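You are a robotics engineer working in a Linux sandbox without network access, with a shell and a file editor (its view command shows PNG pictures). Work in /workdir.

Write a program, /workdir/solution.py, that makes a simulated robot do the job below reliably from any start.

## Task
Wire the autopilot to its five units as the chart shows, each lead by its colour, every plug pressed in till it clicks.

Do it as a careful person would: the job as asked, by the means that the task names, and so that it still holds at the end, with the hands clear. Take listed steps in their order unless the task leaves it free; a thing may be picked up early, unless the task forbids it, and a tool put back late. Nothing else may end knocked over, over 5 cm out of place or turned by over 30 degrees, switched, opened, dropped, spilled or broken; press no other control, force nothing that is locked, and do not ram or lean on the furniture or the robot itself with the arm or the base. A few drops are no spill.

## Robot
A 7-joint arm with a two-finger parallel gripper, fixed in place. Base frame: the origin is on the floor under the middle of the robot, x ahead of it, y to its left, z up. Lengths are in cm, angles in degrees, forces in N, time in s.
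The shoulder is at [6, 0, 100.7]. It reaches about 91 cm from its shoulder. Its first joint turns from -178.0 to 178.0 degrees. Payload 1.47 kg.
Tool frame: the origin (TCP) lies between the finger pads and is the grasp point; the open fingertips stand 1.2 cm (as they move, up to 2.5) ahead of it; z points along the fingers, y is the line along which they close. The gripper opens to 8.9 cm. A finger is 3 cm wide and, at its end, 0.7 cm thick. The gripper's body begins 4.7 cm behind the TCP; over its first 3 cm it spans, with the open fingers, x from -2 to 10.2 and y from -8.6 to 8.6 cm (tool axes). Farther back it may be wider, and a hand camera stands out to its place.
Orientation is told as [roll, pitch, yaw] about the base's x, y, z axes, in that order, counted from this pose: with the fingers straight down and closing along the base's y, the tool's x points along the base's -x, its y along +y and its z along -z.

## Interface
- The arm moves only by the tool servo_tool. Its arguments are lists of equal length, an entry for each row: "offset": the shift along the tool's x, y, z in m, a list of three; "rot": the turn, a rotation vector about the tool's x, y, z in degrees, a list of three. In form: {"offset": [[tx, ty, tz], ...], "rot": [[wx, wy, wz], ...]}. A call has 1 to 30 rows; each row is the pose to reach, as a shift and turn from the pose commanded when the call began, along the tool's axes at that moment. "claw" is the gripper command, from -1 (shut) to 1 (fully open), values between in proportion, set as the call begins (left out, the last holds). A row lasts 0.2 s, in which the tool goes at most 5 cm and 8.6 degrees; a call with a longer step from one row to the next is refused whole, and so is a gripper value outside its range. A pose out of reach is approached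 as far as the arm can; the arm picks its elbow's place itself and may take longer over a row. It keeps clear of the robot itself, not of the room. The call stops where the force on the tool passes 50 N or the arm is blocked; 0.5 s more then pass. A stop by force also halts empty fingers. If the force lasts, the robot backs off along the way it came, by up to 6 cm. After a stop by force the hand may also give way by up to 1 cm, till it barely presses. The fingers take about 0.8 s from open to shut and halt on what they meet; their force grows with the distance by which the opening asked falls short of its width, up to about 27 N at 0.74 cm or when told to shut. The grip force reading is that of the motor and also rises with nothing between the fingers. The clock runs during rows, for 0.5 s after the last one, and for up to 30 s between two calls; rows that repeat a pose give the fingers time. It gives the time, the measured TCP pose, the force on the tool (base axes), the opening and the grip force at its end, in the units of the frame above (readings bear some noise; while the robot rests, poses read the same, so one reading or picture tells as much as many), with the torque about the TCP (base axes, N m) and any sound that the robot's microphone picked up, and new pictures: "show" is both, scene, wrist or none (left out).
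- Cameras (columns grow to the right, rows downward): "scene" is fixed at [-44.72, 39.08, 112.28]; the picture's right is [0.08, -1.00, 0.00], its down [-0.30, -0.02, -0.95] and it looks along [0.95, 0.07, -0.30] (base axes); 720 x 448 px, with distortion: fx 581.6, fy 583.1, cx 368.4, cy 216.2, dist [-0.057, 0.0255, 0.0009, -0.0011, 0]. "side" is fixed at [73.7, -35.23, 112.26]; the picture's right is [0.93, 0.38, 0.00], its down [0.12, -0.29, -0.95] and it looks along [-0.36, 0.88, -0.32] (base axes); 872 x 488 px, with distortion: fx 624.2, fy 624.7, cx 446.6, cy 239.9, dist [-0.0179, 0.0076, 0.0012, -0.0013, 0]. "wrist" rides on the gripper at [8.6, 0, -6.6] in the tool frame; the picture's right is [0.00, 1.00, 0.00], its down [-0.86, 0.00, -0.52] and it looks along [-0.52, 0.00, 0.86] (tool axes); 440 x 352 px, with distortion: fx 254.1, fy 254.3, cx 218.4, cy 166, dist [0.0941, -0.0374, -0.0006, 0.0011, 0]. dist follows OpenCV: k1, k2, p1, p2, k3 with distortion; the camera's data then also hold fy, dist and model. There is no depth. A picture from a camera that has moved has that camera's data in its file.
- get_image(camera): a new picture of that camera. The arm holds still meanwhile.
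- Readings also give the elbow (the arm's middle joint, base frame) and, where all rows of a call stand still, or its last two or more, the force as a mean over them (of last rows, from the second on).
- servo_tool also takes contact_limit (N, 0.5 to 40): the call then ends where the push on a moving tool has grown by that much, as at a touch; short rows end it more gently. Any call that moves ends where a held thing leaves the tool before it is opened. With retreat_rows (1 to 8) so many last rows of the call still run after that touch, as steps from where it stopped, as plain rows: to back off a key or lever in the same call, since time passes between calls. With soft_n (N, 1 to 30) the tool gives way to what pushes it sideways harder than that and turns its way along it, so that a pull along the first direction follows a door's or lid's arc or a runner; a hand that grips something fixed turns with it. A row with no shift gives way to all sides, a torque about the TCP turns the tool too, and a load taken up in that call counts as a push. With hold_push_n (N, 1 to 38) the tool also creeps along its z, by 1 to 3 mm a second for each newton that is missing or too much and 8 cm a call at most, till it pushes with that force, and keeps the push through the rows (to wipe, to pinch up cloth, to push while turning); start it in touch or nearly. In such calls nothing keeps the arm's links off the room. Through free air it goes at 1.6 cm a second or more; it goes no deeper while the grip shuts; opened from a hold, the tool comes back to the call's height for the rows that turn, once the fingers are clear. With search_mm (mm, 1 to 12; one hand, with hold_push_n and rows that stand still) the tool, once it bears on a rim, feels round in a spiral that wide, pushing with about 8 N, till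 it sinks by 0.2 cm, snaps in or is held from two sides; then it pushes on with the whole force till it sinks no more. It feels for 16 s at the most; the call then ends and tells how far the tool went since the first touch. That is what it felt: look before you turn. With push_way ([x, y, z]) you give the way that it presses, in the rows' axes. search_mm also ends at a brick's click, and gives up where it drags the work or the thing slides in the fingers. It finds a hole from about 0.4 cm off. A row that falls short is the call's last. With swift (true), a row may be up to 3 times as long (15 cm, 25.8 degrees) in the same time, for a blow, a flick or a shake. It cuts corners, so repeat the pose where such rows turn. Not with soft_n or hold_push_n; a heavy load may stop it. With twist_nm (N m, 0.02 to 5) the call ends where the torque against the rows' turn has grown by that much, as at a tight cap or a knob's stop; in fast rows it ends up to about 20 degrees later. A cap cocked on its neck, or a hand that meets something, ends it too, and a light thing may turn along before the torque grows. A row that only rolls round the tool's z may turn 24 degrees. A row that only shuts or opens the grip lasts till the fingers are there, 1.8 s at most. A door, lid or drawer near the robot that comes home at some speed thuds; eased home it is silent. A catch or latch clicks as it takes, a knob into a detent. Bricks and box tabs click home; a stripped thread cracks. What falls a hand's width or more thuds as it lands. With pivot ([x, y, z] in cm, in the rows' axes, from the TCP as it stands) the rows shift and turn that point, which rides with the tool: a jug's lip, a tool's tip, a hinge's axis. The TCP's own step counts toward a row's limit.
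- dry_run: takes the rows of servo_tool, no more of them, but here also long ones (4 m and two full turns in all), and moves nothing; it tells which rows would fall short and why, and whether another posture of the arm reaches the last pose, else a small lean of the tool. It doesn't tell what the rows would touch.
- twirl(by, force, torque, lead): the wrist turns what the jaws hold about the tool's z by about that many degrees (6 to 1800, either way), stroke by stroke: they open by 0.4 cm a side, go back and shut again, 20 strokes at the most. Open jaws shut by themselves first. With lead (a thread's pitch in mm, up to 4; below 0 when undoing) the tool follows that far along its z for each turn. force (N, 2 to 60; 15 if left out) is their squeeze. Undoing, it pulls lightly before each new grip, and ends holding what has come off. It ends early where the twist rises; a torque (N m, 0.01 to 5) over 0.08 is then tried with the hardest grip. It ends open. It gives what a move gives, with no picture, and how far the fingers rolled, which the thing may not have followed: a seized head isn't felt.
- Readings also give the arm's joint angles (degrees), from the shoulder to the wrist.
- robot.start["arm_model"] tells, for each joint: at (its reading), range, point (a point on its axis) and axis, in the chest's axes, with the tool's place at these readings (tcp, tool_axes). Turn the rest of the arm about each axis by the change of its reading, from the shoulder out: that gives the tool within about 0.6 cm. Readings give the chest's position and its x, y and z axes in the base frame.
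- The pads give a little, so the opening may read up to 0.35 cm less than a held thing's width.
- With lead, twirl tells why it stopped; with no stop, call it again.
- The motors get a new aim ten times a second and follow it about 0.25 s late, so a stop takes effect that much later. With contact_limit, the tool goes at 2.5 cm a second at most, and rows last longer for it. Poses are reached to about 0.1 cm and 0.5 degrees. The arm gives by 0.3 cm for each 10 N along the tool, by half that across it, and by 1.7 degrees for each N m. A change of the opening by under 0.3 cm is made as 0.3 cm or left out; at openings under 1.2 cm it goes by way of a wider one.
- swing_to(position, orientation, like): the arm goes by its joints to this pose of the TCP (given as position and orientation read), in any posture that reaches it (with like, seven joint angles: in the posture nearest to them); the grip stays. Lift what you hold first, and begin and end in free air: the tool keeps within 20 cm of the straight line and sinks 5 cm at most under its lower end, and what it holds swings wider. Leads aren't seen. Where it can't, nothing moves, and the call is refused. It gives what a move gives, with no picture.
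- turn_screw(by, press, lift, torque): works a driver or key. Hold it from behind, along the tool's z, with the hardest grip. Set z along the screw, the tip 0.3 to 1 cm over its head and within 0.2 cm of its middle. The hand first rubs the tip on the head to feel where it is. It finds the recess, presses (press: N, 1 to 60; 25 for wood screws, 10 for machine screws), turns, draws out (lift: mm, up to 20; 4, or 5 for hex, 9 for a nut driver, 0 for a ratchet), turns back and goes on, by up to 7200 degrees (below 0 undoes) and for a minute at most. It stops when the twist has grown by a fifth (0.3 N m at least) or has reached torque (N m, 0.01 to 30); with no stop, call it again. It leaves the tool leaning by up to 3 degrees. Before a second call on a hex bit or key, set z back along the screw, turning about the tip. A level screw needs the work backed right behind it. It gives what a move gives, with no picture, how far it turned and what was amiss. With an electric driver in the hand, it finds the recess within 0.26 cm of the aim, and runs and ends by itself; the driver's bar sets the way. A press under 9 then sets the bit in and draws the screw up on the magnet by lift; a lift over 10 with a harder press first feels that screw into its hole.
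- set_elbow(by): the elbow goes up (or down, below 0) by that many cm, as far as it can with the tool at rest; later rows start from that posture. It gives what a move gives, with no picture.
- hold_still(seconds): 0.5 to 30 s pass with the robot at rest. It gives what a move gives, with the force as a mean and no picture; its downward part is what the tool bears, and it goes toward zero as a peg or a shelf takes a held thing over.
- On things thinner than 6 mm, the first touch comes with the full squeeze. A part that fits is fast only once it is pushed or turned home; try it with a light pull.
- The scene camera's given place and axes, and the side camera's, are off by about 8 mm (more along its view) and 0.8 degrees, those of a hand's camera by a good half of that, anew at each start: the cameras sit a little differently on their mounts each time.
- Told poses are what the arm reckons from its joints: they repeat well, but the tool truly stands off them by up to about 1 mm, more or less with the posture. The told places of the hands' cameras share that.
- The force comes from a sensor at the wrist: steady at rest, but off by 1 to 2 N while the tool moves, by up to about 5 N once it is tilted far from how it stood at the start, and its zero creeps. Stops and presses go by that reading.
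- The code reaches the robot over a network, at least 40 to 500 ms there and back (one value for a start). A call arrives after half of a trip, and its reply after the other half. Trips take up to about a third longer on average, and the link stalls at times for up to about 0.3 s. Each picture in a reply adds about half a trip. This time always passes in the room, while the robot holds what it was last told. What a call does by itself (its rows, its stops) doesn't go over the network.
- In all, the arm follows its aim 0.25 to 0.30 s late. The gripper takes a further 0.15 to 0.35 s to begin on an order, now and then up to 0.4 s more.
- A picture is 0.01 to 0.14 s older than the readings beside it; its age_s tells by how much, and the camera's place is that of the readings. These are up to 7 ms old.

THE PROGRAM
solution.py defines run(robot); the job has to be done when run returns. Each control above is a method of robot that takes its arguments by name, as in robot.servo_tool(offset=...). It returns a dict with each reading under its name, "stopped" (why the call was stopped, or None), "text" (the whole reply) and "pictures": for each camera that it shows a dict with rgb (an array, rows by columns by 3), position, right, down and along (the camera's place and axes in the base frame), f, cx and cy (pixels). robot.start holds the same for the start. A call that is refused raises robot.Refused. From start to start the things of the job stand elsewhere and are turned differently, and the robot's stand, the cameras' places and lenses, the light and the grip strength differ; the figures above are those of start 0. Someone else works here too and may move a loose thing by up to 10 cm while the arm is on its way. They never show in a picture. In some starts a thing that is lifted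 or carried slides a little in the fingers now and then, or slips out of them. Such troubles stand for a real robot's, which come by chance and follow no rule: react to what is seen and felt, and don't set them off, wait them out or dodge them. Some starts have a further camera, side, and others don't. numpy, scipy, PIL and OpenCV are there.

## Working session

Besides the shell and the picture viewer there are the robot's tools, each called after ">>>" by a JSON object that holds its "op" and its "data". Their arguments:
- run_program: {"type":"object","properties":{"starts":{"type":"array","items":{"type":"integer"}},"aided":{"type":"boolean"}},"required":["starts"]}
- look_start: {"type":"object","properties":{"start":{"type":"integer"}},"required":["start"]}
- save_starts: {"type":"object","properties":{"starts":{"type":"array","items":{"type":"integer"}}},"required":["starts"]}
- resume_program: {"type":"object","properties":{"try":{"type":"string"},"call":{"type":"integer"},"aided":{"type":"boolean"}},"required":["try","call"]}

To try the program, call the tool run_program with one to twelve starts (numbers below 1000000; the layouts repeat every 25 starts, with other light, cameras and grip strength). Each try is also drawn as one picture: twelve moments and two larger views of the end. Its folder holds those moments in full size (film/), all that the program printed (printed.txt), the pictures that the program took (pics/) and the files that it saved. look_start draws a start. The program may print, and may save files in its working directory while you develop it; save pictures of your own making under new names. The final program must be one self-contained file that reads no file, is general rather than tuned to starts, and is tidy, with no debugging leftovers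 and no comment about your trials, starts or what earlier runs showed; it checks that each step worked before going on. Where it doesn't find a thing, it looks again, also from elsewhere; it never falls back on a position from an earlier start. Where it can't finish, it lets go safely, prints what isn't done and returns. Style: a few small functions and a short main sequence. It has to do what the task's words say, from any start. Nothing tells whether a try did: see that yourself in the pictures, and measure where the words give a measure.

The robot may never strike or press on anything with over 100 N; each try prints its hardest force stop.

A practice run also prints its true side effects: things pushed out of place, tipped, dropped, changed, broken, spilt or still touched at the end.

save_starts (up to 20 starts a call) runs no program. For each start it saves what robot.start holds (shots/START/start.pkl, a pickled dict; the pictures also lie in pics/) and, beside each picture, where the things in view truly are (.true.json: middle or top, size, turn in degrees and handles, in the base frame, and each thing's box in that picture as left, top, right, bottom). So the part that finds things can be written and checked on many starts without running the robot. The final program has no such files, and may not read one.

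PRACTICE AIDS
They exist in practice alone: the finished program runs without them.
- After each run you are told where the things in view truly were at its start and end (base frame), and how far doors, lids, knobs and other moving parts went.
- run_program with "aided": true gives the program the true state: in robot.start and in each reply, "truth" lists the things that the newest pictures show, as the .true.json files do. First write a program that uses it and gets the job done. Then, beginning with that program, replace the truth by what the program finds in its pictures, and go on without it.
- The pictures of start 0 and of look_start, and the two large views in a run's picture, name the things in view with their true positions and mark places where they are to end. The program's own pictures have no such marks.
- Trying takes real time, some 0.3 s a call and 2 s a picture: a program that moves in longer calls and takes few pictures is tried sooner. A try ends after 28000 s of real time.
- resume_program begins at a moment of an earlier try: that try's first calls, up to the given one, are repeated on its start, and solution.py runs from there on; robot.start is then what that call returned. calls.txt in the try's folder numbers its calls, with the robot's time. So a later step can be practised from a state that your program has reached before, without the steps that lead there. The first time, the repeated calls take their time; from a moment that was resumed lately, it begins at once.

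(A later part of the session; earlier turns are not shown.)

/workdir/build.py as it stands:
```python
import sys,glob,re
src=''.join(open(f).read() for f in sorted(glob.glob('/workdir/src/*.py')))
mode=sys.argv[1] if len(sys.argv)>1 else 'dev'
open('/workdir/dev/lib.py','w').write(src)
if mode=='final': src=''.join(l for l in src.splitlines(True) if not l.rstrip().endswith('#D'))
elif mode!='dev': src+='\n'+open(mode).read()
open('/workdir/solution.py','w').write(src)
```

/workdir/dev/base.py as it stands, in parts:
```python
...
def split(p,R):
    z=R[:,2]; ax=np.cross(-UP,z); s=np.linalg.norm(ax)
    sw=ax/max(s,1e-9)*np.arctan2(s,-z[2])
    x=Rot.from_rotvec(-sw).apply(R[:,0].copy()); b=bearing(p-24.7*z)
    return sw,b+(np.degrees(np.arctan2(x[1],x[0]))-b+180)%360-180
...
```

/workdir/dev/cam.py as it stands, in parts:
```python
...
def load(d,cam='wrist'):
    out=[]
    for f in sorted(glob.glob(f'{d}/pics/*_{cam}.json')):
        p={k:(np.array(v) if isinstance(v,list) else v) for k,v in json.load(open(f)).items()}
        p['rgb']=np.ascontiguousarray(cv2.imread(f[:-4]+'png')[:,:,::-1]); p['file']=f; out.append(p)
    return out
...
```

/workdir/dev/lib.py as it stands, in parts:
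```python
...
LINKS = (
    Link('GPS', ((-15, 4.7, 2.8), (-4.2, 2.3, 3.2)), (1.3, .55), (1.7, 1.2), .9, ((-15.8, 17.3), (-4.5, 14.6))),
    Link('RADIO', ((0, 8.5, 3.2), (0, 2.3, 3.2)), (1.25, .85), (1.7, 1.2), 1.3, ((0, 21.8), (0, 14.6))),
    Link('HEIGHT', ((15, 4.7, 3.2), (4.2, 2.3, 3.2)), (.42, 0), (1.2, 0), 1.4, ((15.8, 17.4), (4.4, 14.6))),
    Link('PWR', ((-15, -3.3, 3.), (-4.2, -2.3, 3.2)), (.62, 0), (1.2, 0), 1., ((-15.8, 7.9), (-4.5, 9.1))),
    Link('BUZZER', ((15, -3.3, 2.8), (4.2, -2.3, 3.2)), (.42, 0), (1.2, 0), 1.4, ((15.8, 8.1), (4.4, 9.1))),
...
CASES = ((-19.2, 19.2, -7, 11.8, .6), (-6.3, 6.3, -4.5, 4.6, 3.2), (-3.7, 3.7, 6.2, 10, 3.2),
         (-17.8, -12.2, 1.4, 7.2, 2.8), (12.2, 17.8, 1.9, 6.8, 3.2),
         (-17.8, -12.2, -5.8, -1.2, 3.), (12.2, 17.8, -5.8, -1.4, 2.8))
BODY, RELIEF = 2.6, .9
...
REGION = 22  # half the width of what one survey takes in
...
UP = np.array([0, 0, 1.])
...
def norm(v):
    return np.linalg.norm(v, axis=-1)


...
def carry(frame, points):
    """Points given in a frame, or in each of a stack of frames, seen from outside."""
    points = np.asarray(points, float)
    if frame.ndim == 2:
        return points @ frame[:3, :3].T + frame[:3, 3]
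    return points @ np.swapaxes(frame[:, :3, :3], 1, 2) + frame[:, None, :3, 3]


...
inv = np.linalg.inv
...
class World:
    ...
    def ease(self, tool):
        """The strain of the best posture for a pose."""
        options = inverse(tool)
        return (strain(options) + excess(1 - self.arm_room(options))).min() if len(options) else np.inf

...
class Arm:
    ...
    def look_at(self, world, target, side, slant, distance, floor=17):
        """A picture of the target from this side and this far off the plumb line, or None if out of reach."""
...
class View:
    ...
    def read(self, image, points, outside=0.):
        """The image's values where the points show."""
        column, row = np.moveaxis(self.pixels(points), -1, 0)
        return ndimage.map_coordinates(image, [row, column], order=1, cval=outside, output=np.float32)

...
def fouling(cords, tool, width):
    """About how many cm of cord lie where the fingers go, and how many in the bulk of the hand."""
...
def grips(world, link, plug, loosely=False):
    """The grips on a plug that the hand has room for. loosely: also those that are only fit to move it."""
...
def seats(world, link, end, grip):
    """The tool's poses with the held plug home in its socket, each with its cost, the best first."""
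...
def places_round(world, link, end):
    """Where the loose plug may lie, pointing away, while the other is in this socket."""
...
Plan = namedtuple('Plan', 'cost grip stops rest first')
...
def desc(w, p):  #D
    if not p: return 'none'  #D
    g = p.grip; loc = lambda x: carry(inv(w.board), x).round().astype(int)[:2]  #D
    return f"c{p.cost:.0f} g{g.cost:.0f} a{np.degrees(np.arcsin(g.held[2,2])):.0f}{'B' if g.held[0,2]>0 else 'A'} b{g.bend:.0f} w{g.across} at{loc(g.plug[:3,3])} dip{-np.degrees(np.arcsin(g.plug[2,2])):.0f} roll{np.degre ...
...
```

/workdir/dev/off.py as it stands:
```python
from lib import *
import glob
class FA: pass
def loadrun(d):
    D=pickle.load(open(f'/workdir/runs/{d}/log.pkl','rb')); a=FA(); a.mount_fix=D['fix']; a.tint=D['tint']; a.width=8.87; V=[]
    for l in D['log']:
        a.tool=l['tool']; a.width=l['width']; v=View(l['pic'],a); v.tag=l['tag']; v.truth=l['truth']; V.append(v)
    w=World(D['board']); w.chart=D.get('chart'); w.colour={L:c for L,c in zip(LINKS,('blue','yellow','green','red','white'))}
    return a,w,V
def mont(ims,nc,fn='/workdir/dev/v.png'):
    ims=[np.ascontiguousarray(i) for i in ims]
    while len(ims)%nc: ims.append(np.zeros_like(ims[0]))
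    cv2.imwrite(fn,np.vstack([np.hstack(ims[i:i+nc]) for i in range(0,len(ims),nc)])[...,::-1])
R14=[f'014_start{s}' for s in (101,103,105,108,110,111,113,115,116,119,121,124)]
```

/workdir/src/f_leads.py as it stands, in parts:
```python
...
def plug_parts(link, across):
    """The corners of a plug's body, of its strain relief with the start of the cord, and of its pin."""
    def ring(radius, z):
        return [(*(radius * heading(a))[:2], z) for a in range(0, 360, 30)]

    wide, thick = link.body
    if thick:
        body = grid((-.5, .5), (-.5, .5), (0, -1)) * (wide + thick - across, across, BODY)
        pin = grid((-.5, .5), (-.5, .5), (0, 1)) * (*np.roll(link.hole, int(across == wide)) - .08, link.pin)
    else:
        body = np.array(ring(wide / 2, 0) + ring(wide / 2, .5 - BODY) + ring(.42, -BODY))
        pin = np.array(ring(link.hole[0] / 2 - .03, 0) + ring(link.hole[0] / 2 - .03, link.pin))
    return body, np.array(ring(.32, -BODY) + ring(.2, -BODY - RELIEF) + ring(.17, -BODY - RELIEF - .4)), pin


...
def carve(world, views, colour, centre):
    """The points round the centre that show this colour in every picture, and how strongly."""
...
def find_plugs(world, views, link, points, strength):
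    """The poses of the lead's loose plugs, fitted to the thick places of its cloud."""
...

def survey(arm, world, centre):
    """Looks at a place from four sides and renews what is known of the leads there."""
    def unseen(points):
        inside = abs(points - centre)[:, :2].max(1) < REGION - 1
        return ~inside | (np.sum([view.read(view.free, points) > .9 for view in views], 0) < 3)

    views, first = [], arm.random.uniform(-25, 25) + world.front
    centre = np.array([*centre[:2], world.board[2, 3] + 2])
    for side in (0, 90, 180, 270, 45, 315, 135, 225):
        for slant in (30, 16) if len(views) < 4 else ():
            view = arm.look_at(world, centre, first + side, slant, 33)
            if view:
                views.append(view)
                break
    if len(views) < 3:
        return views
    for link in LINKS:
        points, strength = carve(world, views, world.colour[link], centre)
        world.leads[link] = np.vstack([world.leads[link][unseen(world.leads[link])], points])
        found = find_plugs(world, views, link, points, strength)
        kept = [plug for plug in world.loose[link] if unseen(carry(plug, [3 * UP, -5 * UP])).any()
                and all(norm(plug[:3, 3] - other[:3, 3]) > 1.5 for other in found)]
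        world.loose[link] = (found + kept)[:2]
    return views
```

```bash
cd /workdir; ls runs/015_start113 | head; cut -c1-190 runs/015_start113/printed.txt | head -120; cat dev/t2.py dev/t3.py dev/t4.py
```

```text
calls.txt
film
film.png
log.pkl
pics
printed.txt
solution.py
board 8 0.11 [128.41 126.19 105.91] [38.51 20.07 73.01]
yellow 0 plan c27 g9 a60B b1 w1.7 at[-27  15] dip-0 roll0 rest[-23  15] move c8 g7 a-0B b-1 w1.7 at[-27  10] dip-0 roll0 rest[-29  13] t 88.4
   ready 0.87 [-0.   -0.   -0.33] true[-0.01  0.06  0.38] tilt 90 vs 90
   grip 1.73 [ 0.01 -0.03 -0.01] true[-0.01  0.06  0.38] tilt 90 vs 90
yellow 0 plan c30 g11 a55B b-1 w1.7 at[-29  13] dip-0 roll0 rest[-23  15] move c14 g13 a20B b-1 w1.7 at[-29  13] dip-0 roll0 rest[-29  13] t 157.7
   ready 0.9 [-0.    0.05 -0.02] true[-0.01 -0.03  0.04] tilt 90 vs 90
   grip 1.73 [ 0.03 -0.01 -0.03] true[-0.01 -0.02  0.04] tilt 88 vs 90
yellow 0 plan c28 g8 a55B b-1 w1.7 at[-29  13] dip-0 roll0 rest[-23  15] move none t 217.3
   ready 0.95 [0.   0.02 0.04] true[-0.01 -0.01  0.05] tilt 90 vs 90
   grip 1.68 [-0.    0.02  0.  ] true[-0.01 -0.01  0.05] tilt 90 vs 90
   hover 1.73 true[-0.    0.05  0.07] tilt 0 vs 0
   press snap [0.06 0.01 0.04] 3.2 [-1.35, -2.8, 11.76] [-0.06, -0.06, -1.04] stopped in row 2: it sank and bears again, or is h
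yellow 1 plan none move none t 369.0
  TROUBLE the plug is out of reach t 369.0
yellow 1 plan none move c23 g13 a-40B b1 w1.2 at[-5 13] dip-6 roll-2 rest[-23  15] t 403.0
   ready 0.69 [ 0.    0.02 -3.33] true[-0.15  0.13  3.6 ] tilt 90 vs 96
  TROUBLE the plug is not where it was seen t 416.6
yellow 1 plan none move c31 g23 a-20A b1 w1.2 at[-5 13] dip-2 roll2 rest[-23  15] t 445.3
   ready 0.95 [0.   0.05 0.03] true[-0.1   0.02  0.14] tilt 90 vs 92
   grip 1.25 [-0.05 -0.06 -0.03] true[-0.12  0.01  0.71] tilt 89 vs 92
yellow 1 plan none move c23 g14 a-20B b0 w1.7 at[-21  14] dip-0 roll-0 rest[-23  15] t 508.1
   ready 0.73 [ 0.   -0.02 -0.97] true[-0.01 -0.04  1.18] tilt 90 vs 90
   grip 1.73 [-0.01 -0.02 -0.02] true[-0.01 -0.04  1.17] tilt 90 vs 90
yellow 1 plan c44 g14 a20A b0 w1.7 at[-20  14] dip-0 roll-0 move c21 g13 a20B b0 w1.7 at[-20  14] dip-0 roll-0 rest[-23  15] t 563.8
   ready 0.96 [-0.   -0.   -0.06] true[-0.01 -0.02  0.22] tilt 90 vs 90
   grip 1.73 [-0.06 -0.01 -0.04] true[-0.01 -0.02  0.22] tilt 90 vs 90
yellow 1 plan c32 g16 a45B b-0 w1.7 at[-22  14] dip-0 roll-0 move none t 619.1
   ready 0.97 [ 0.   -0.01 -0.02] true[-0.01 -0.01  0.17] tilt 90 vs 90
   grip 1.73 [-0.06 -0.01  0.  ] true[-0.01 -0.01  0.17] tilt 90 vs 90
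   hover 1.73 true[0.03 0.02 0.17] tilt 1 vs 0
   press snap [0.12 0.18 0.1 ] 7.5 [-1.78, -2.82, 14.43] [-0.11, -0.07, -1.28] stopped in row 2: it sank and bears again, or is h
green 0 plan c6 g2 a14A b-1 w1.2 at[26  6] dip-0 roll-0 rest[33  6] move none t 705.6
   ready 0.94 [ 0.   -0.04 -0.26] true[-0.01  0.04  0.47] tilt 90 vs 90
   grip 1.2 [ 0.05  0.02 -0.02] true[-0.01  0.04  0.47] tilt 90 vs 90
   hover 1.2 true[0.05 0.05 0.47] tilt 2 vs 0
   press snap [-0.05  0.18  0.33] 6.3 [-0.13, -5.33, 15.84] [-0.02, -0.13, -1.32] stopped in row 2: it sank and bears again, or is h
green 1 plan c9 g4 a50B b0 w1.2 at[30  7] dip-0 roll0 move none t 784.6
   ready 0.98 [ 0.   -0.03 -0.03] true[-0.01  0.05  0.17] tilt 90 vs 90
   grip 1.13 [-0.01  0.06 -0.03] true[-0.01  0.05  0.17] tilt 90 vs 90
   hover 1.13 true[0.   0.07 0.2 ] tilt 1 vs 0
   press snap [-0.1   0.23  0.08] 7.4 [-1.92, -2.65, 13.46] [0.13, -0.1, -1.43] stopped in row 2: it sank and bears again, or is h
blue 0 plan c30 g4 a60B b1 w1.7 at[-25   6] dip-0 roll0 rest[-32   9] move c5 g4 a20B b1 w1.7 at[-25   6] dip-0 roll0 rest[-29   6] t 864.8
   ready 0.96 [-0.   -0.04  0.12] true[-0.01  0.    0.04] tilt 90 vs 90
   grip 1.68 [-0.01  0.03 -0.01] true[-0.01  0.08  0.1 ] tilt 90 vs 90
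blue 0 plan c41 g10 a60B b1 w1.7 at[-29   6] dip-0 roll0 rest[-31  12] move c10 g10 a-0B b1 w1.7 at[-29   6] dip-0 roll0 rest[-29   6] t 930.1
   ready 0.9 [-0.   -0.01 -0.22] true[-0.01  0.    0.29] tilt 90 vs 90
   grip 1.68 [-0.   -0.01 -0.01] true[-0.01  0.    0.29] tilt 90 vs 90
blue 0 plan c43 g9 a60B b1 w1.7 at[-29   6] dip-0 roll-0 rest[-32   9] move none t 994.5
   ready 0.97 [ 0.   -0.02 -0.04] true[-0.01  0.01  0.07] tilt 90 vs 90
   grip 1.68 [ 0.02  0.01 -0.02] true[-0.01  0.01  0.07] tilt 90 vs 90
   hover 1.73 true[0.05 0.07 0.13] tilt 2 vs 0
   press snap [0.07 0.05 0.15] 5.1 [-1.11, -2.98, 11.34] [-0.17, -0.15, -0.85] stopped in row 2: it sank and bears again, or is h
blue 1 plan c58 g13 a20A b-0 w1.7 at[-25   9] dip0 roll-0 move c13 g12 a-0B b-0 w1.7 at[-25   9] dip0 roll-0 rest[-33   6] t 1080.7
   ready 0.92 [ 0.    0.01 -0.4 ] true[ 0.19 -0.03  0.56] tilt 87 vs 90
   grip 1.87 [ 0.03  0.02 -0.02] true[ 0.19 -0.03  0.56] tilt 87 vs 90
blue 1 plan c24 g15 a60B b-1 w1.7 at[-33   6] dip0 roll0 move none t 1139.5
   ready 0.92 [0.   0.04 0.  ] true[0.29 0.01 0.08] tilt 90 vs 90
   grip 1.97 [ 0.03 -0.02 -0.01] true[0.19 0.01 0.08] tilt 90 vs 90
  TROUBLE the grip missed the plug t 1161.8
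blue 1 plan c46 g21 a60B b-1 w1.7 at[-33   6] dip0 roll-0 move none t 1189.8
   ready 0.92 [0.   0.03 0.08] true[ 0.29 -0.    0.08] tilt 90 vs 90
   grip 1.97 [-0.02  0.02  0.04] true[ 0.19 -0.    0.08] tilt 90 vs 90
  TROUBLE the grip missed the plug t 1212.4
blue 1 plan c25 g16 a60B b-1 w1.7 at[-33   6] dip0 roll-0 move c14 g13 a20B b-1 w1.7 at[-33   6] dip0 roll-0 rest[-32   9] t 1241.3
   ready 0.91 [ 0.   -0.   -0.05] true[ 0.29 -0.01  0.24] tilt 90 vs 90
   grip 1.99 [ 0.03 -0.01 -0.05] true[ 0.19 -0.01  0.24] tilt 90 vs 90
  TROUBLE the grip missed the plug t 1264.3
blue 1 plan c28 g18 a60B b-1 w1.7 at[-33   6] dip-0 roll0 move c16 g15 a20B b-1 w1.7 at[-33   6] dip-0 roll0 rest[-32   9] t 1293.1
   ready 0.92 [ 0.   -0.01 -0.09] true[0.19 0.01 0.27] tilt 90 vs 90
   grip 1.99 [ 0.06  0.06 -0.01] true[0.19 0.01 0.26] tilt 90 vs 90
  TROUBLE the grip missed the plug t 1316.5
blue 1 plan c25 g16 a60B b-1 w1.7 at[-33   6] dip0 roll-0 move none t 1343.2
   ready 0.92 [0.   0.05 0.05] true[ 0.29 -0.03  0.11] tilt 90 vs 90
   grip 1.99 [-0.01 -0.03  0.  ] true[ 0.19 -0.03  0.11] tilt 90 vs 90
  TROUBLE the grip missed the plug t 1365.1
blue 1 plan c30 g18 a60B b-1 w1.7 at[-33   6] dip0 roll-0 move c16 g15 a20B b-1 w1.7 at[-33   6] dip0 roll-0 rest[-32   9] t 1393.5
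   ready 0.92 [ 0.   -0.02 -0.06] true[0.19 0.03 0.26] tilt 90 vs 90
   grip 1.73 [ 0.06 -0.01 -0.04] true[ 0.09 -0.06  0.22] tilt 90 vs 90
red 0 plan c13 g4 a60B b1 w1.2 at[-26  -4] dip-0 roll0 rest[-33  -2] move none t 1432.5
   ready 0.95 [ 0.    0.   -0.02] true[-0.01  0.03  0.13] tilt 90 vs 90
   grip 1.2 [ 0.    0.02 -0.04] true[-0.01  0.03  0.13] tilt 90 vs 90
   hover 1.15 true[0.09 0.04 0.05] tilt 1 vs 0
   press snap [ 0.14 -0.07  0.11] 6.3 [-0.09, -1.58, 11.51] [-0.12, 0.14, -0.98] stopped in row 2: it sank and bears again, or is h
red 1 plan c23 g3 a20A b-0 w1.2 at[-27  -5] dip13 roll-0 move none t 1510.8
   ready 0.96 [ 0.   -0.01 -0.04] true[0.04 0.   0.19] tilt 77 vs 77
   grip 1.13 [ 0.01  0.03 -0.04] true[ 0.01 -0.04  0.06] tilt 79 vs 77
   hover 1.13 true[0.07 0.01 0.09] tilt 1 vs 0
   press snap [-0.08  0.06  0.1 ] 3.1 [0.93, -4.84, 14.47] [0.03, -0.12, -0.81] stopped in row 2: it sank and bears again, or is h
white 0 plan c10 g2 a14A b1 w1.2 at[22 -6] dip0 roll-0 rest[33 -2] move none t 1596.1
   ready 0.95 [ 0.   -0.    0.08] true[-0.01  0.06  0.17] tilt 90 vs 90
   grip 1.2 [-0.04 -0.03  0.04] true[-0.01  0.06  0.17] tilt 90 vs 90
   hover 1.15 true[-0.05  0.08  0.15] tilt 2 vs 0
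   press snap [0.02 0.16 0.02] 7.9 [1.19, -5.6, 17.21] [0.01, -0.07, -1.42] stopped in row 2: it sank and bears again, or is h
white 1 plan c9 g4 a14A b1 w1.2 at[33  6] dip0 roll0 move none t 1672.7
   ready 0.85 [-0.   -0.05  0.08] true[-0.01  0.05 -0.02] tilt 90 vs 90
   grip 1.13 [0.05 0.01 0.02] true[-0.01  0.05 -0.02] tilt 90 vs 90
   hover 1.13 true[-0.09 -0.05 -0.01] tilt 0 vs 0
   press None [-0.03  0.05  0.15] 5.1 [0.56, -5.56, 14.53] [-0.06, -0.11, -1.02] stopped in row 2: it sank and bears again, or is h
   hover 1.13 true[ 0.01 -0.   -0.01] tilt 3 vs 0
   press None [-0.03  0.04  0.15] 5.4 [0.64, -4.41, 13.96] [-0.07, -0.21, -0.99] stopped in row 2: it sank and bears again, or is h
  TROUBLE the plug did not click t 1725.2
white 1 plan c6 g2 a45B b1 w1.2 at[32 -2] dip8 roll0 move none t 1766.9
   ready 0.96 [ 0.   -0.04  0.03] true[-0.11  0.06  0.03] tilt 81 vs 82
   grip 1.15 [-0.01 -0.03  0.  ] true[-0.11  0.06  0.03] tilt 81 vs 82
   hover 1.15 true[-0.18 -0.03  0.07] tilt 1 vs 0
   press snap [-0.05  0.05 -0.03] 4.5 [-0.57, -3.38, 13.25] [0.03, -0.11, -1.2] stopped in row 2: it sank and bears again, or is h
seated 9 t 1849.0
from off import *
import sys
E={}
for r in R14:
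    a,w,V=loadrun(r); t0=time.time()
    face,sc,sh=fit_chart(w,[v for v in V if v.tag=='chart'][0]); w.chart=face
    T=[t for v in V for t in v.truth if t['name']=='wiring chart'][0]
    foot=np.array(T['centre'])-7*heading(T['yaw']+90)
    print(r[9:],'chart',sc.round(2),carry(inv(face),foot*[1,1,0]+UP*73)[:2],round(np.degrees(np.arctan2(face[1,0],face[0,0]))-T['yaw'],1),sh[range(5),[3,1,2,0,4]],round(time.time()-t0,1),end=' | ')
    for tag,x,links in (('L',-28,(0,1,3)),('R',28,(2,4))):
        vs=[v for v in V if v.tag==tag]
        for i in links:
            L=LINKS[i]; c=w.colour[L]; t0=time.time(); FITS.clear()
            P,st=carve(w,vs,c,carry(w.board,(x,4,0))); pl=find_plugs(w,vs,L,P,st)
            T=list({tuple(t['centre']):t for v in V for t in v.truth if t['name']==c+' plug'}.values())
            print(c[0],len(pl),[f'{f[1]:.0f}/{f[2]:.2f}' for f in FITS if f[2]<.75],end=' ')
            for p in pl:
                m=carry(p,-UP*(BODY-L.pin)/2); t=min(T,key=lambda t:norm(m-t['centre'])); d=heading(t['yaw']+90); e=m-t['centre']
                f=[f for f in FITS if f[3] is p][0]
                E.setdefault(c,[]).append([e@d,e@np.cross(UP,d),e[2],np.degrees(np.arctan2(p[:3,2]@np.cross(UP,d),p[:3,2]@d)),np.degrees(np.arcsin(p[2,2])),np.degrees(np.arcsin(p[2,1]))*(L.body[1]>0),f[1],f[2],time.time()-t0,len(P)])
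    print()
for c,e in E.items():
    e=np.array(e); print(c,len(e),'mean',e.mean(0),'\n   sd',e.std(0),'\n  min',e.min(0),'\n  max',e.max(0))
from off import *
import json,sys
# planner on the 25 layouts, from truth
def lead_cloud(a,b):
    P=[]
    for p in (a,b): P+= [carry(p,(0,y,-z)) for z in np.arange(0,2.6,.1) for y in (-.5,0,.5)]+[carry(p,(0,0,-z)) for z in np.arange(2.6,12,.022)]
    c=(carry(a,(0,0,-12))+carry(b,(0,0,-12)))/2; u=carry(a,(0,0,-12))-c
    P+=[c+u*np.cos(t)-a[:3,2]*2.2*np.sin(t) for t in np.linspace(0,np.pi,300)]
    return np.array(P)
def world_of(s):
    T={}
    for f in glob.glob(f'../shots/{s}/pics/*.true.json'):
        for t in json.load(open(f))['things']: T[(t['name'],tuple(t['centre']))]=t
    w=World(pose((*BO[s],73))@turn(z=-45)); w.colour=dict(zip(LINKS,('blue','yellow','green','red','white')))
    ch=[t for t in T.values() if t['name']=='wiring chart'][0]
    w.chart=pose((np.array(ch['centre'])-7*heading(ch['yaw']+90))*[1,1,0]+UP*73)@turn(z=ch['yaw'])@turn(x=-18)
    for L,c in w.colour.items():
        w.loose[L]=[aimed(np.array(t['centre'])+heading(t['yaw']+90)*(BODY-L.pin)/2,heading(t['yaw']+90),UP) for t in T.values() if t['name']==c+' plug']
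        w.leads[L]=lead_cloud(w.loose[L][0],w.loose[L][-1])
    return w
BO={0:(42,44.75),7:(45.45,27.17)}
for r in R14: BO[int(r[9:])%25]=pickle.load(open(f'../runs/{r}/log.pkl','rb'))['board'][:2,3]
def desc0(w,p):
    if not p: return 'none'
    g=p.grip; return f"c{p.cost:.0f} g{g.cost:.0f} a{np.degrees(np.arcsin(g.held[2,2])):.0f}{'B' if g.held[0,2]>0 else 'A'} b{g.bend:.0f}"
if __name__=='__main__':
  for s in (8,15,24):
    try: w=world_of(s)
    except IndexError: continue
    out=[]; t0=time.time()
    for i in (1,0,2,3,4):
        L=LINKS[i]; p=plan_plugging(w,L,0); d=desc(w,p)
        pl=places_round(w,L,0); d+=' L'+(str(carry(inv(w.board),pl[0][1][:3,3])[:2].round().astype(int))+f'{pl[0][0]:.0f}' if pl else '-')
        if not p or p.cost>20:
            m=plan_moving(w,L,0); d+=' MOVE '+desc(w,m)
        out.append(w.colour[L][0]+': '+d); w.seated|={(L,0),(L,1)}; w.leads[L]=np.zeros((0,3))
    print(s,round(time.time()-t0),' | '.join(out),flush=True)
from off import *
a,w,V=loadrun('015_start113')
ims=[]; seen=set()
for v in [v for v in V if v.tag=='ready']:
    T=[t for t in v.truth if t['name'].endswith('plug')]
    t=min(T,key=lambda t:norm(np.array(t['centre'])-carry(v.tool,(0,0,6.5))))
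    if t['tilt']!=90: continue
    c=t['name'][:-5]; L=[l for l in LINKS if w.colour[l]==c][0]; d=heading(t['yaw']+90)
    P=aimed(np.array(t['centre'])+d*(BODY-L.pin)/2,d,UP); ang=np.degrees(np.arcsin(unit(v.camera[:3,3]-P[:3,3])@d))
    if (c,round(ang/25)) in seen: continue
    seen.add((c,round(ang/25)))
    u=v.pixels(carry(P,-UP*1.5)).astype(int); k=4; im=cv2.resize(v.rgb[u[1]-50:u[1]+50,u[0]-35:u[0]+35],None,fx=k,fy=k,interpolation=cv2.INTER_CUBIC)
    im=np.clip(im*1.4,0,255).astype(np.uint8)
    for part in plug_parts(L,L.body[0]):
        h=cv2.convexHull(np.float32((v.pixels(carry(P,part))-u+(35,50)+.5)*k)); cv2.polylines(im,[h.astype(np.int32)],True,(255,0,255),1)
    o=Outline([v],c,L,carry(P,-UP*1.3)); f=o.fit(P,LEVEL); e=(inv(P)@f)[:3,3]
    cv2.putText(im,f'{ang:.0f} {e[1]:.2f} {e[2]:.2f} {o.match(f):.2f}',(3,18),0,.6,(255,255,0),2); ims.append(im)
mont(ims[:12],6)
```

View /workdir/start0/pics/000_scene.png

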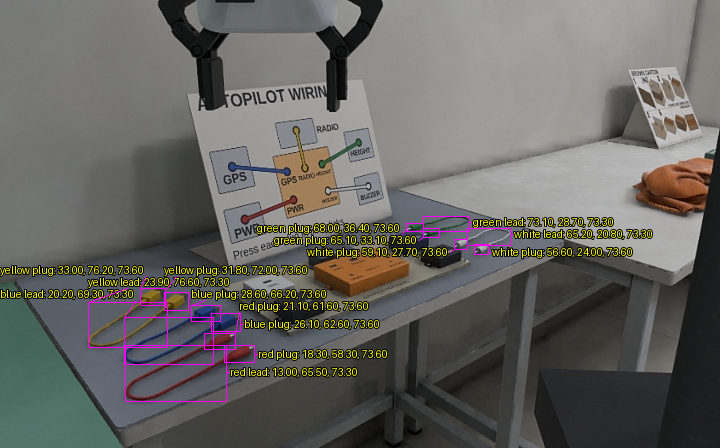

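View /workdir/runs/015_start113/film.png

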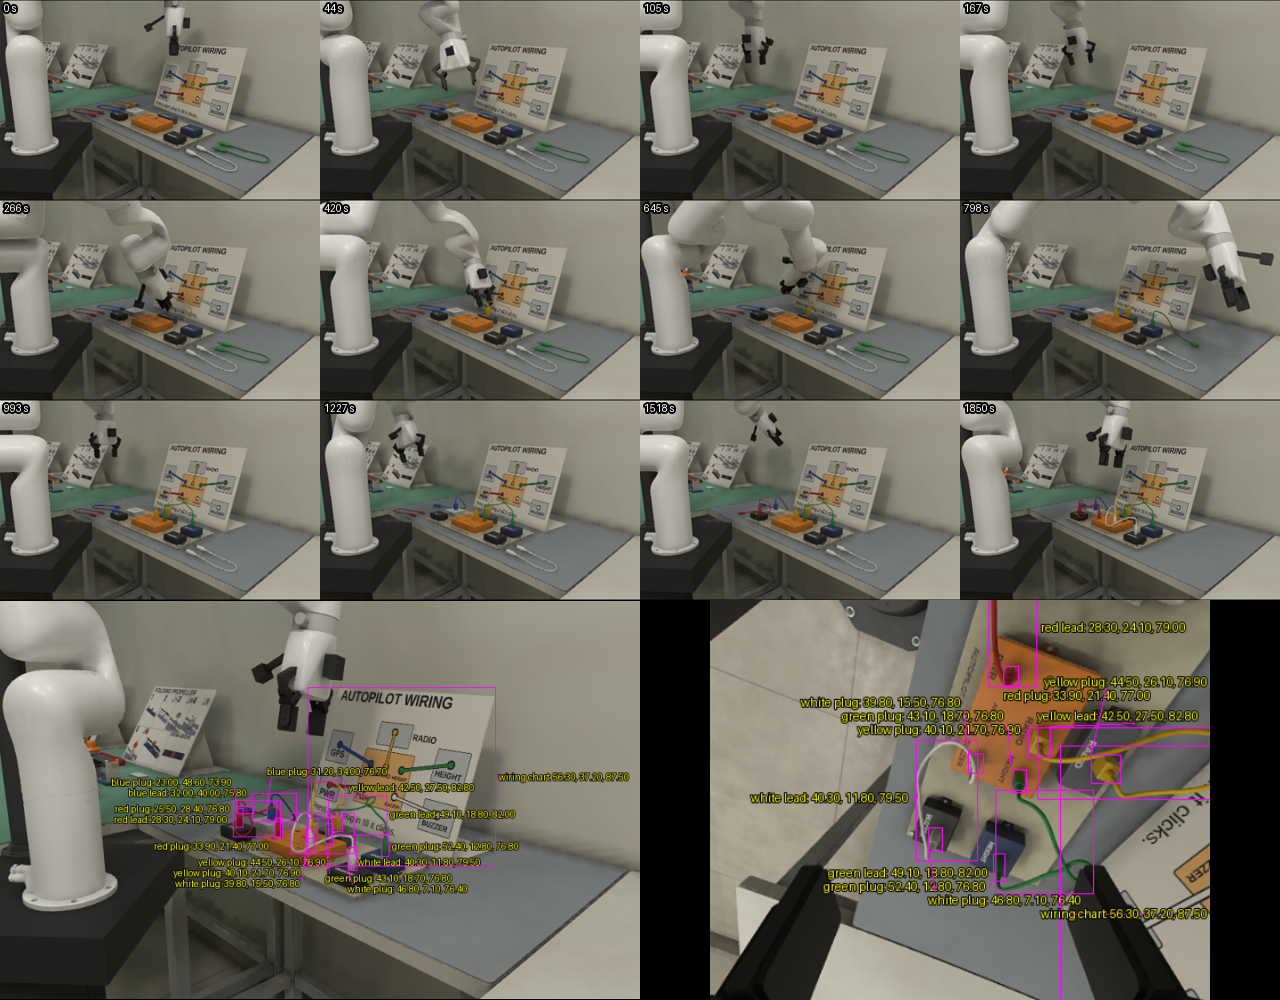

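```bash
cd /workdir/dev; cat > t5.py <<'E'
from off import *
a,w,V=loadrun('015_start113')
print([(i,v.tag) for i,v in enumerate(V) if v.tag in('ready','grip','hover')])
ims=[]
for i,v in enumerate(V):
    if v.tag in('ready','grip','hover'):
        im=np.clip(v.rgb*1.3,0,255).astype(np.uint8)[60:330,90:350].copy(); cv2.putText(im,f'{i} {v.tag}',(3,15),0,.5,(255,255,0),1); ims.append(im)
mont(ims[:24],6)
E
python3 t5.py
```

```text
[(18, 'ready'), (19, 'grip'), (24, 'ready'), (25, 'grip'), (30, 'ready'), (31, 'grip'), (32, 'hover'), (53, 'ready'), (58, 'ready'), (59, 'grip'), (64, 'ready'), (65, 'grip'), (70, 'ready'), (71, 'grip'), (76, 'ready'), (77, 'grip'), (78, 'hover'), (83, 'ready'), (84, 'grip'), (85, 'hover'), (90, 'ready'), (91, 'grip'), (92, 'hover'), (97, 'ready'), (98, 'grip'), (103, 'ready'), (104, 'grip'), (109, 'ready'), (110, 'grip'), (111, 'hover'), (116, 'ready'), (117, 'grip'), (122, 'ready'), (123, 'grip'), (128, 'ready'), (129, 'grip'), (134, 'ready'), (135, 'grip'), (140, 'ready'), (141, 'grip'), (146, 'ready'), (147, 'grip'), (152, 'ready'), (153, 'grip'), (154, 'ready'), (155, 'grip'), (156, 'hover'), (161, 'ready'), (162, 'grip'), (163, 'hover'), (168, 'ready'), (169, 'grip'), (170, 'hover'), (175, 'ready'), (176, 'grip'), (177, 'hover'), (178, 'hover'), (183, 'ready'), (184, 'grip'), (185, 'hover')]
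```

View /workdir/dev/v.png

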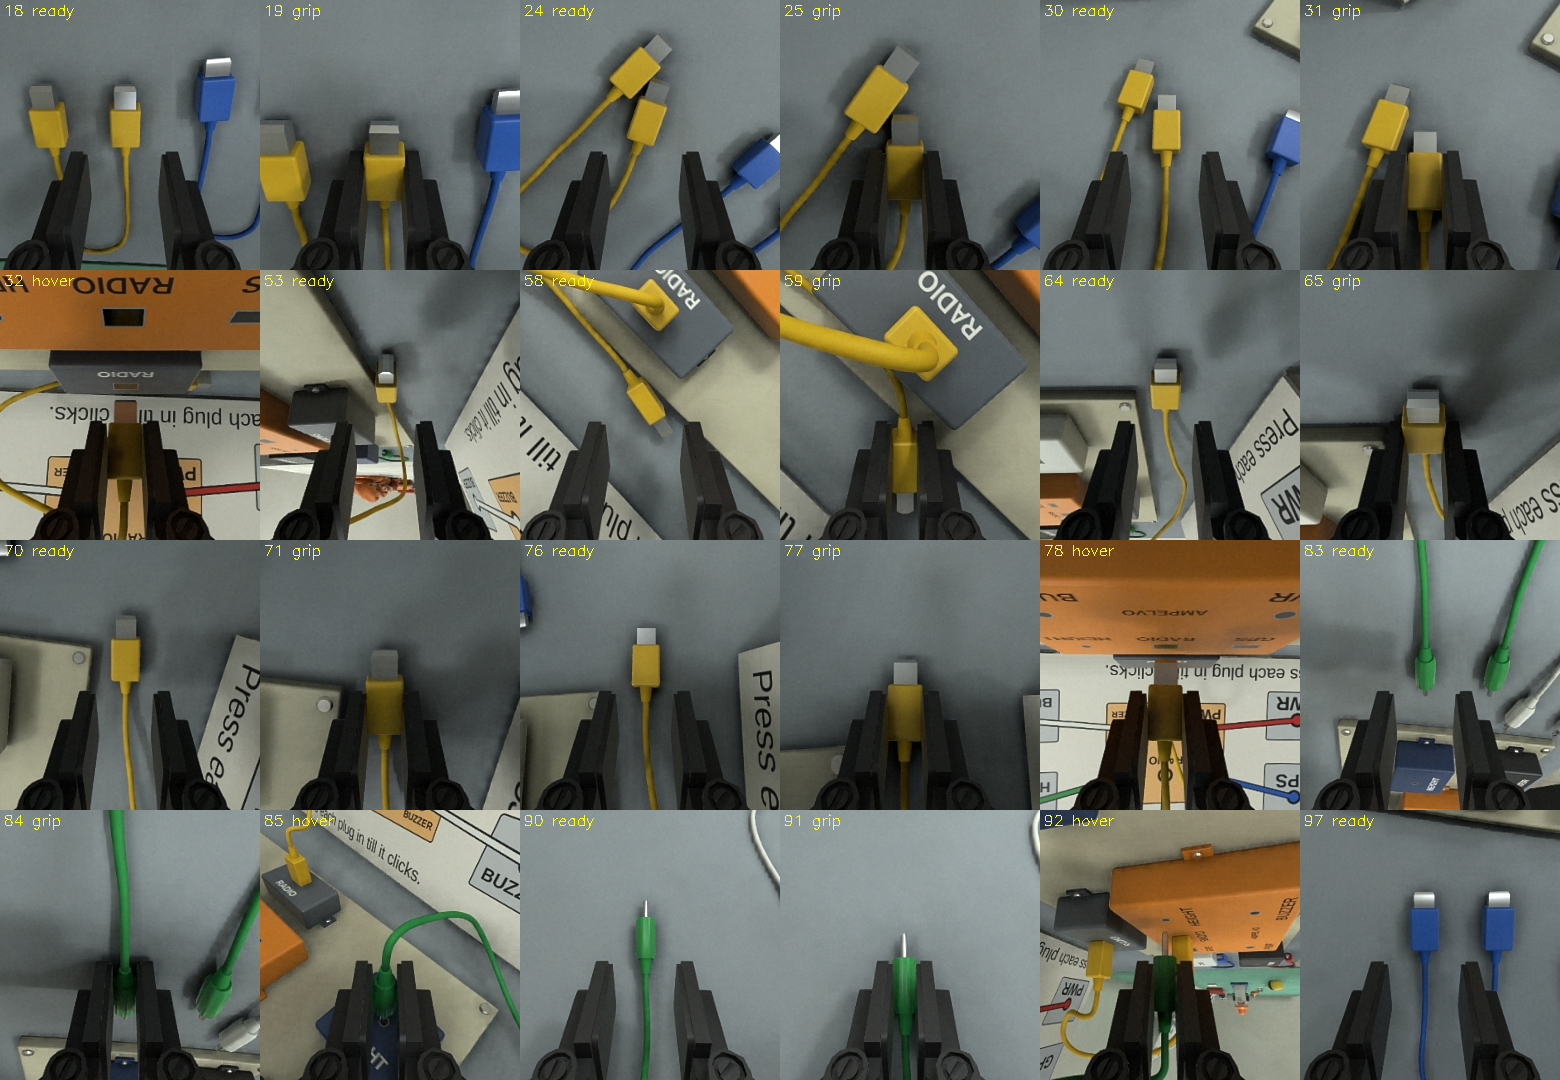

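```bash
cd /workdir/dev; python3 - <<'E'
import json,glob,collections,numpy as np
D=collections.defaultdict(list)
for s in range(25):
    T={}
    for f in glob.glob(f'../shots/{s}/pics/*.true.json'):
        for t in json.load(open(f))['things']: T[(t['name'],tuple(t['centre']))]=t
    for t in T.values():
        if 'lead' in t['name']: D[t['name']].append(t['size'])
        if s==0 and ('lead' in t['name'] or 'yellow' in t['name']): print(t)
for k,v in D.items(): v=np.array(v); print(k,len(v),v.min(0),v.max(0))
E
cat > t6.py <<'E'
from off import *
a,w,V=loadrun('015_start113')
for i in (31,32,33,110,111,112,84,85,86,155,156,157):
    v=V[i]; print(i,v.tag,[(t['name'],carry(inv(w.board),t['centre']).round(1).tolist(),t['tilt']) for t in v.truth if t['name'].split()[0]==('yellow' if i<40 else 'green' if i<90 else 'blue' if i<130 else 'red')])
E
python3 t6.py; sed -n 1,400p ../runs/015_start113/calls.txt | awk '{print}' | sed -n 150,185p | cut -c1-200
```

```text
150 265.4 s hold_still
151 265.8 s get_image
152 267.2 s servo_tool
153 271.1 s servo_tool
154 273.6 s servo_tool
155 276.2 s servo_tool
156 278.2 s swing_to
157 279.5 s swing_to
158 282.5 s servo_tool
159 285.0 s swing_to
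160 286.3 s hold_still
161 286.6 s get_image
162 289.1 s swing_to
163 290.4 s hold_still
164 290.8 s get_image
165 292.4 s swing_to
166 293.9 s swing_to
167 295.4 s swing_to
168 296.7 s hold_still
169 297.1 s get_image
170 299.8 s swing_to
171 301.1 s hold_still
172 301.5 s get_image
173 306.3 s swing_to
174 308.2 s swing_to
175 309.5 s hold_still
176 309.8 s get_image
177 312.2 s swing_to
178 313.5 s hold_still
179 313.9 s get_image
180 316.0 s swing_to
181 318.0 s swing_to
182 319.3 s hold_still
183 319.7 s get_image
184 321.5 s swing_to
185 322.8 s hold_stillTraceback (most recent call last):
  File "<stdin>", line 8, in <module>
KeyError: 'size'
Traceback (most recent call last):
  File "/workdir/dev/t6.py", line 4, in <module>
    v=V[i]; print(i,v.tag,[(t['name'],carry(inv(w.board),t['centre']).round(1).tolist(),t['tilt']) for t in v.truth if t['name'].split()[0]==('yellow' if i<40 else 'green' if i<90 else 'blue' if i<130 else 'red')])
                                                                                        ~^^^^^^^^
KeyError: 'tilt'
```

```bash
cd /workdir/dev; python3 - <<'E'
import json,glob,collections,numpy as np
D=collections.defaultdict(list)
for s in range(25):
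    T={}
    for f in glob.glob(f'../shots/{s}/pics/*.true.json'):
        for t in json.load(open(f))['things']: T[(t['name'],tuple(t['centre']))]=t
    for t in T.values():
        if s==0 and ('lead' in t['name'] or 'yellow' in t['name']): print(str(t)[:600])
E
sed -i "s/t\['tilt'\]) for/t.get('tilt')) for/" t6.py; python3 t6.py
```

```text
{'name': 'red lead', 'centre': [13.0, 65.5, 73.3], 'corners': [[8.2, 67.0, 73.2], [16.4, 59.9, 73.6], [19.2, 63.2, 73.6], [10.4, 69.6, 73.2]], 'top_z': 73.6, 'box': [125, 345, 226, 401]}
{'name': 'blue lead', 'centre': [20.2, 69.3, 73.3], 'corners': [[15.4, 70.6, 73.2], [24.1, 63.9, 73.6], [26.6, 67.6, 73.6], [17.5, 73.3, 73.2]], 'top_z': 73.6, 'box': [124, 317, 213, 364]}
{'name': 'yellow lead', 'centre': [23.9, 76.6, 73.3], 'corners': [[19.3, 76.2, 73.2], [29.3, 72.7, 73.6], [30.5, 76.9, 73.6], [19.7, 79.4, 73.2]], 'top_z': 73.6, 'box': [88, 302, 167, 347]}
{'name': 'yellow plug', 'centre': [31.8, 72.0, 73.6], 'size': [1.7, 1.2, 3.9], 'yaw': -106.0, 'tilt': 90, 'foot_top_z': [73.0, 74.2], 'box': [164, 292, 188, 310]}
{'name': 'yellow plug', 'centre': [33.0, 76.2, 73.6], 'size': [1.7, 1.2, 3.9], 'yaw': -106.0, 'tilt': 90, 'foot_top_z': [73.0, 74.2], 'box': [140, 288, 165, 305]}
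{'name': 'green lead', 'centre': [73.1, 28.7, 73.3], 'corners': [[67.1, 31.3, 73.6], [75.6, 24.2, 73.2], [77.5, 26.6, 73.2], [70.0, 34.5, 73.6]], 'top_z': 73.6, 'box': [423, 216, 469, 231]}
{'name': 'white lead', 'centre': [65.2, 20.8, 73.3], 'corners': [[58.9, 22.5, 73.6], [68.3, 16.7, 73.2], [69.8, 19.3, 73.2], [61.3, 26.1, 73.6]], 'top_z': 73.6, 'box': [467, 228, 510, 245]}
31 grip [('yellow lead', [-36.7, 10.6, 0.3], None), ('yellow plug', [-29.2, 12.4, 0.6], 90), ('yellow plug', [-28.1, 15.5, 0.6], 90)]
32 hover [('yellow lead', [4.1, 11.0, 5.7], None), ('yellow plug', [-0.0, 8.5, 6.0], 0), ('yellow plug', [-4.3, 12.7, 0.9], 88)]
33 locate [('yellow lead', [4.2, 10.9, 4.5], None), ('yellow plug', [-0.0, 8.5, 3.9], 1), ('yellow plug', [-4.3, 12.7, 0.9], 90)]
110 grip [('blue lead', [-35.2, 1.0, 0.3], None), ('blue plug', [-24.8, 1.5, 0.6], 90), ('blue plug', [-29.5, 5.8, 0.6], 90)]
111 hover [('blue lead', [-13.9, 8.6, 4.0], None), ('blue plug', [-24.5, 10.4, 0.9], 89), ('blue plug', [-15.1, 4.6, 5.3], 2)]
112 locate [('blue lead', [-14.1, 9.4, 3.4], None), ('blue plug', [-24.4, 9.3, 0.8], 87), ('blue plug', [-15.0, 4.7, 3.7], 2)]
84 grip [('green lead', [35.5, 5.3, 0.3], None), ('green plug', [27.1, 1.5, 0.6], 90), ('green plug', [26.4, 5.9, 0.6], 90)]
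85 hover [('green lead', [18.4, 9.9, 5.0], None), ('green plug', [29.8, 7.6, 0.6], 84), ('green plug', [15.0, 4.7, 5.6], 2)]
86 locate [('green lead', [18.3, 10.0, 3.7], None), ('green plug', [29.8, 7.6, 0.6], 90), ('green plug', [15.0, 4.7, 3.8], 0)]
155 grip [('red lead', [-34.8, -8.3, 0.3], None), ('red plug', [-25.8, -8.6, 0.6], 90), ('red plug', [-26.7, -4.3, 0.6], 90)]
156 hover [('red lead', [-14.7, -3.9, 5.3], None), ('red plug', [-26.1, -5.7, 0.8], 72), ('red plug', [-15.1, -3.3, 5.7], 1)]
157 locate [('red lead', [-14.7, -3.4, 4.7], None), ('red plug', [-26.1, -5.3, 0.7], 77), ('red plug', [-15.1, -3.3, 3.8], 1)]
```

```bash
cd /workdir; python3 - <<'E'
import re
p='src/f_leads.py'; s=open(p).read()
old=s[s.index('def survey(arm'):]
new='''def renew(world, views, centre):
    """Replaces what is known of the leads round a place by what these pictures show."""
    def unseen(points):
        inside = abs(points - centre)[:, :2].max(1) < REGION - 1
        return ~inside | (np.sum([view.read(view.free, points) > .9 for view in views], 0) < 3)

    for link in LINKS:
        points, strength = carve(world, views, world.colour[link], centre)
        world.leads[link] = np.vstack([world.leads[link][unseen(world.leads[link])], points])
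        found = find_plugs(world, views, link, points, strength)
        kept = [plug for plug in world.loose[link] if unseen(carry(plug, [3 * UP, -5 * UP])).any()
                and all(norm(plug[:3, 3] - other[:3, 3]) > 1.5 for other in found)]
        world.loose[link] = (found + kept)[:2]


def survey(arm, world, centre):
    """Looks at a place from four sides and renews what is known of the leads there."""
    views, first = [], arm.random.uniform(-25, 25) + world.front
    centre = np.array([*centre[:2], world.board[2, 3] + 2])
    for side in (0, 90, 180, 270, 45, 315, 135, 225):
        for slant in (30, 16) if len(views) < 4 else ():
            view = arm.look_at(world, centre, first + side, slant, 33)
            if view:
                views.append(view)
                break
    if len(views) >= 3:
        renew(world, views, centre)
    return views
'''
s=s.replace(old,new)
s=s.replace("ring(.32, -BODY) + ring(.2, -BODY - RELIEF) + ring(.17, -BODY - RELIEF - .4)","ring(.38, -BODY) + ring(.26, -BODY - RELIEF) + ring(.2, -BODY - RELIEF - .4)").replace("ring(.42, -BODY))","ring(.5, -BODY))")
open(p,'w').write(s)
E
python3 build.py; cd dev; cat > t7.py <<'E'
from off import *
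a,w,V=loadrun('015_start113')
F=[v for v in V if v.tag=='first']
renew(w,F[:4],carry(w.board,(28,4,2))); renew(w,F[4:8],carry(w.board,(-28,4,2)))
import matplotlib; matplotlib.use('Agg'); import matplotlib.pyplot as plt
f,ax=plt.subplots(2,1,figsize=(12,9))
for L in LINKS:
    P=carry(inv(w.board),w.leads[L]); c=w.colour[L].replace('white','k').replace('yellow','y'); ax[0].plot(P[:,0],P[:,1],'.',c=c,ms=1); ax[1].plot(P[:,0],P[:,2],'.',c=c,ms=1); print(c,len(P))
for x in ax: x.set_aspect(1)
plt.tight_layout(); plt.savefig('v.png',dpi=90)
for L in LINKS[:2]:
  for plug in w.loose[L]:
    own = carry(inv(plug), w.leads[L])
    cords = np.vstack([w.cords(L), w.leads[L][(norm(own[:, :2]) > 1.4) | (abs(own[:, 2] + 3) > 4.5)]])
    for g in sorted(grips(w,L,plug),key=lambda g:g.cost)[:5]:
        print(w.colour[L],desc(w,Plan(0,g,0,None,0)),g.opening,'ease',w.ease(g.tool).round(1),fouling(cords,g.tool,g.opening),fouling(w.cords(L),g.tool,g.opening),[round(s[0],1) for s in seats(w,L,0,g)])
  print([(round(c,1),carry(inv(w.board),p[:3,3])[:2].round()) for c,p in places_round(w,L,0)[:8]])
E
python3 t7.py; python3 t4.py
```

```text
Traceback (most recent call last):
  File "/workdir/dev/t7.py", line 5, in <module>
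    import matplotlib; matplotlib.use('Agg'); import matplotlib.pyplot as plt
    ^^^^^^^^^^^^^^^^^
ModuleNotFoundError: No module named 'matplotlib'
```

```bash
cd /workdir/dev; cat >> off.py <<'E'
RGB={'blue':(40,80,255),'yellow':(220,190,0),'green':(0,170,60),'red':(230,30,30),'white':(120,120,120)}
def draw(w,k=9,extra=()):
    top=np.full((int(42*k),int(100*k),3),255,np.uint8); side=np.full((int(22*k),int(100*k),3),255,np.uint8)
    T=lambda p:(int((p[0]+50)*k),int((28-p[1])*k)); S=lambda p:(int((p[0]+50)*k),int((21-p[2])*k))
    for x0,x1,y0,y1,h in CASES: cv2.rectangle(top,T((x0,y0)),T((x1,y1)),(0,0,0)); cv2.rectangle(side,S((x0,0,0)),S((x1,0,h)),(0,0,0))
    c=carry(inv(w.board)@w.chart,[(-21,0,0),(21,0,0)]); cv2.line(top,T(c[0]),T(c[1]),(0,0,0),2)
    for L in LINKS:
        for p in carry(inv(w.board),w.leads[L]): cv2.circle(top,T(p),1,RGB[w.colour[L]],-1); cv2.circle(side,S(p),1,RGB[w.colour[L]],-1)
        for pl in w.loose[L]:
            a,b=carry(inv(w.board)@pl,[(0,0,-2.6),(0,0,1)]); cv2.arrowedLine(top,T(a),T(b),(255,0,255),1); cv2.arrowedLine(side,S(a),S(b),(255,0,255),1)
    for p in extra: p=carry(inv(w.board),p); cv2.circle(top,T(p),2,(0,200,200),-1); cv2.circle(side,S(p),2,(0,200,200),-1)
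    return np.vstack([top,side])
E
sed -i '/matplotlib/d;/^f,ax/d;/ax\[0\]/d;/^for x in ax/d;/^plt/d' t7.py; sed -i '0,/^for L in LINKS:$/s//mont([draw(w)],1,"v2.png")/' t7.py; python3 t7.py; python3 t4.py
```

```text
blue c0 g8 a60B b1 w1.7 at[-25   6] dip0 roll0 3.3 ease 0.0 [1.27 0.  ] [0. 0.] [np.float64(26.2)]
blue c0 g9 a55B b1 w1.7 at[-25   6] dip0 roll0 3.3 ease 0.0 [1.27 0.  ] [0. 0.] [np.float64(27.4)]
blue c0 g9 a60B b1 w1.7 at[-25   6] dip0 roll0 2.6 ease 0.0 [1.27 0.  ] [0. 0.] [np.float64(25.7)]
blue c0 g9 a14A b1 w1.7 at[-25   6] dip0 roll0 3.3 ease 0.0 [1.27 0.  ] [0. 0.] []
blue c0 g10 a50B b1 w1.7 at[-25   6] dip0 roll0 3.3 ease 0.0 [1.27 0.  ] [0. 0.] [np.float64(25.7)]
blue c0 g8 a60B b-1 w1.7 at[-24   2] dip-0 roll-0 3.3 ease 0.1 [1.27 0.  ] [0. 0.] [np.float64(26.2)]
blue c0 g9 a55B b-1 w1.7 at[-24   2] dip-0 roll-0 3.3 ease 0.1 [1.27 0.  ] [0. 0.] [np.float64(27.4)]
blue c0 g9 a60B b-1 w1.7 at[-24   2] dip-0 roll-0 2.6 ease 0.1 [1.27 0.  ] [0. 0.] [np.float64(25.7)]
blue c0 g9 a14A b-1 w1.7 at[-24   2] dip-0 roll-0 3.3 ease 0.0 [1.27 0.  ] [0. 0.] []
blue c0 g10 a50B b-1 w1.7 at[-24   2] dip-0 roll-0 3.3 ease 0.0 [1.27 0.  ] [0. 0.] [np.float64(25.7)]
[(np.float64(0.1), array([-33.,   3.])), (np.float64(0.2), array([-32.,   0.])), (np.float64(0.5), array([-35.,  -1.])), (np.float64(0.7), array([-36.,   3.])), (np.float64(2.9), array([-25.,  19.])), (np.float64(3.5), array([-32.,  22.])), (np.float64(4.5), array([-33.,   6.])), (np.float64(5.5), array([-30.,   3.]))]
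yellow c0 g8 a60B b-1 w1.7 at[-27  10] dip-0 roll0 3.3 ease 0.4 [1.11 0.  ] [0. 0.] [np.float64(0.0)]
yellow c0 g8 a55B b-1 w1.7 at[-27  10] dip-0 roll0 3.3 ease 0.1 [1.11 0.  ] [0. 0.] [np.float64(0.0)]
yellow c0 g8 a14A b-1 w1.7 at[-27  10] dip-0 roll0 3.3 ease 0.0 [1.11 0.  ] [0. 0.] []
yellow c0 g8 a60B b-1 w1.7 at[-27  10] dip-0 roll0 2.6 ease 0.4 [1.11 0.  ] [0. 0.] [np.float64(0.0)]
yellow c0 g9 a50B b-1 w1.7 at[-27  10] dip-0 roll0 3.3 ease 0.0 [1.11 0.  ] [0. 0.] [np.float64(0.2)]
yellow c0 g9 a14A b1 w1.7 at[-27  15] dip-0 roll0 3.3 ease 0.0 [1.18 0.  ] [0. 0.] []
yellow c0 g9 a55B b1 w1.7 at[-27  15] dip-0 roll0 3.3 ease 0.8 [1.18 0.  ] [0. 0.] [np.float64(0.0)]
yellow c0 g9 a60B b1 w1.7 at[-27  15] dip-0 roll0 3.3 ease 1.6 [1.18 0.  ] [0. 0.] [np.float64(0.0)]
yellow c0 g9 a14A b1 w1.7 at[-27  15] dip-0 roll0 2.6 ease 0.0 [1.18 0.  ] [0. 0.] []
yellow c0 g9 a50B b1 w1.7 at[-27  15] dip-0 roll0 3.3 ease 0.3 [1.18 0.  ] [0. 0.] [np.float64(0.2)]
[(np.float64(7.9), array([-23.,  15.])), (np.float64(8.2), array([-24.,  11.])), (np.float64(11.1), array([-16.,  16.])), (np.float64(11.9), array([24., 11.])), (np.float64(16.8), array([-24.,   6.])), (np.float64(17.3), array([24.,  6.]))]
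```

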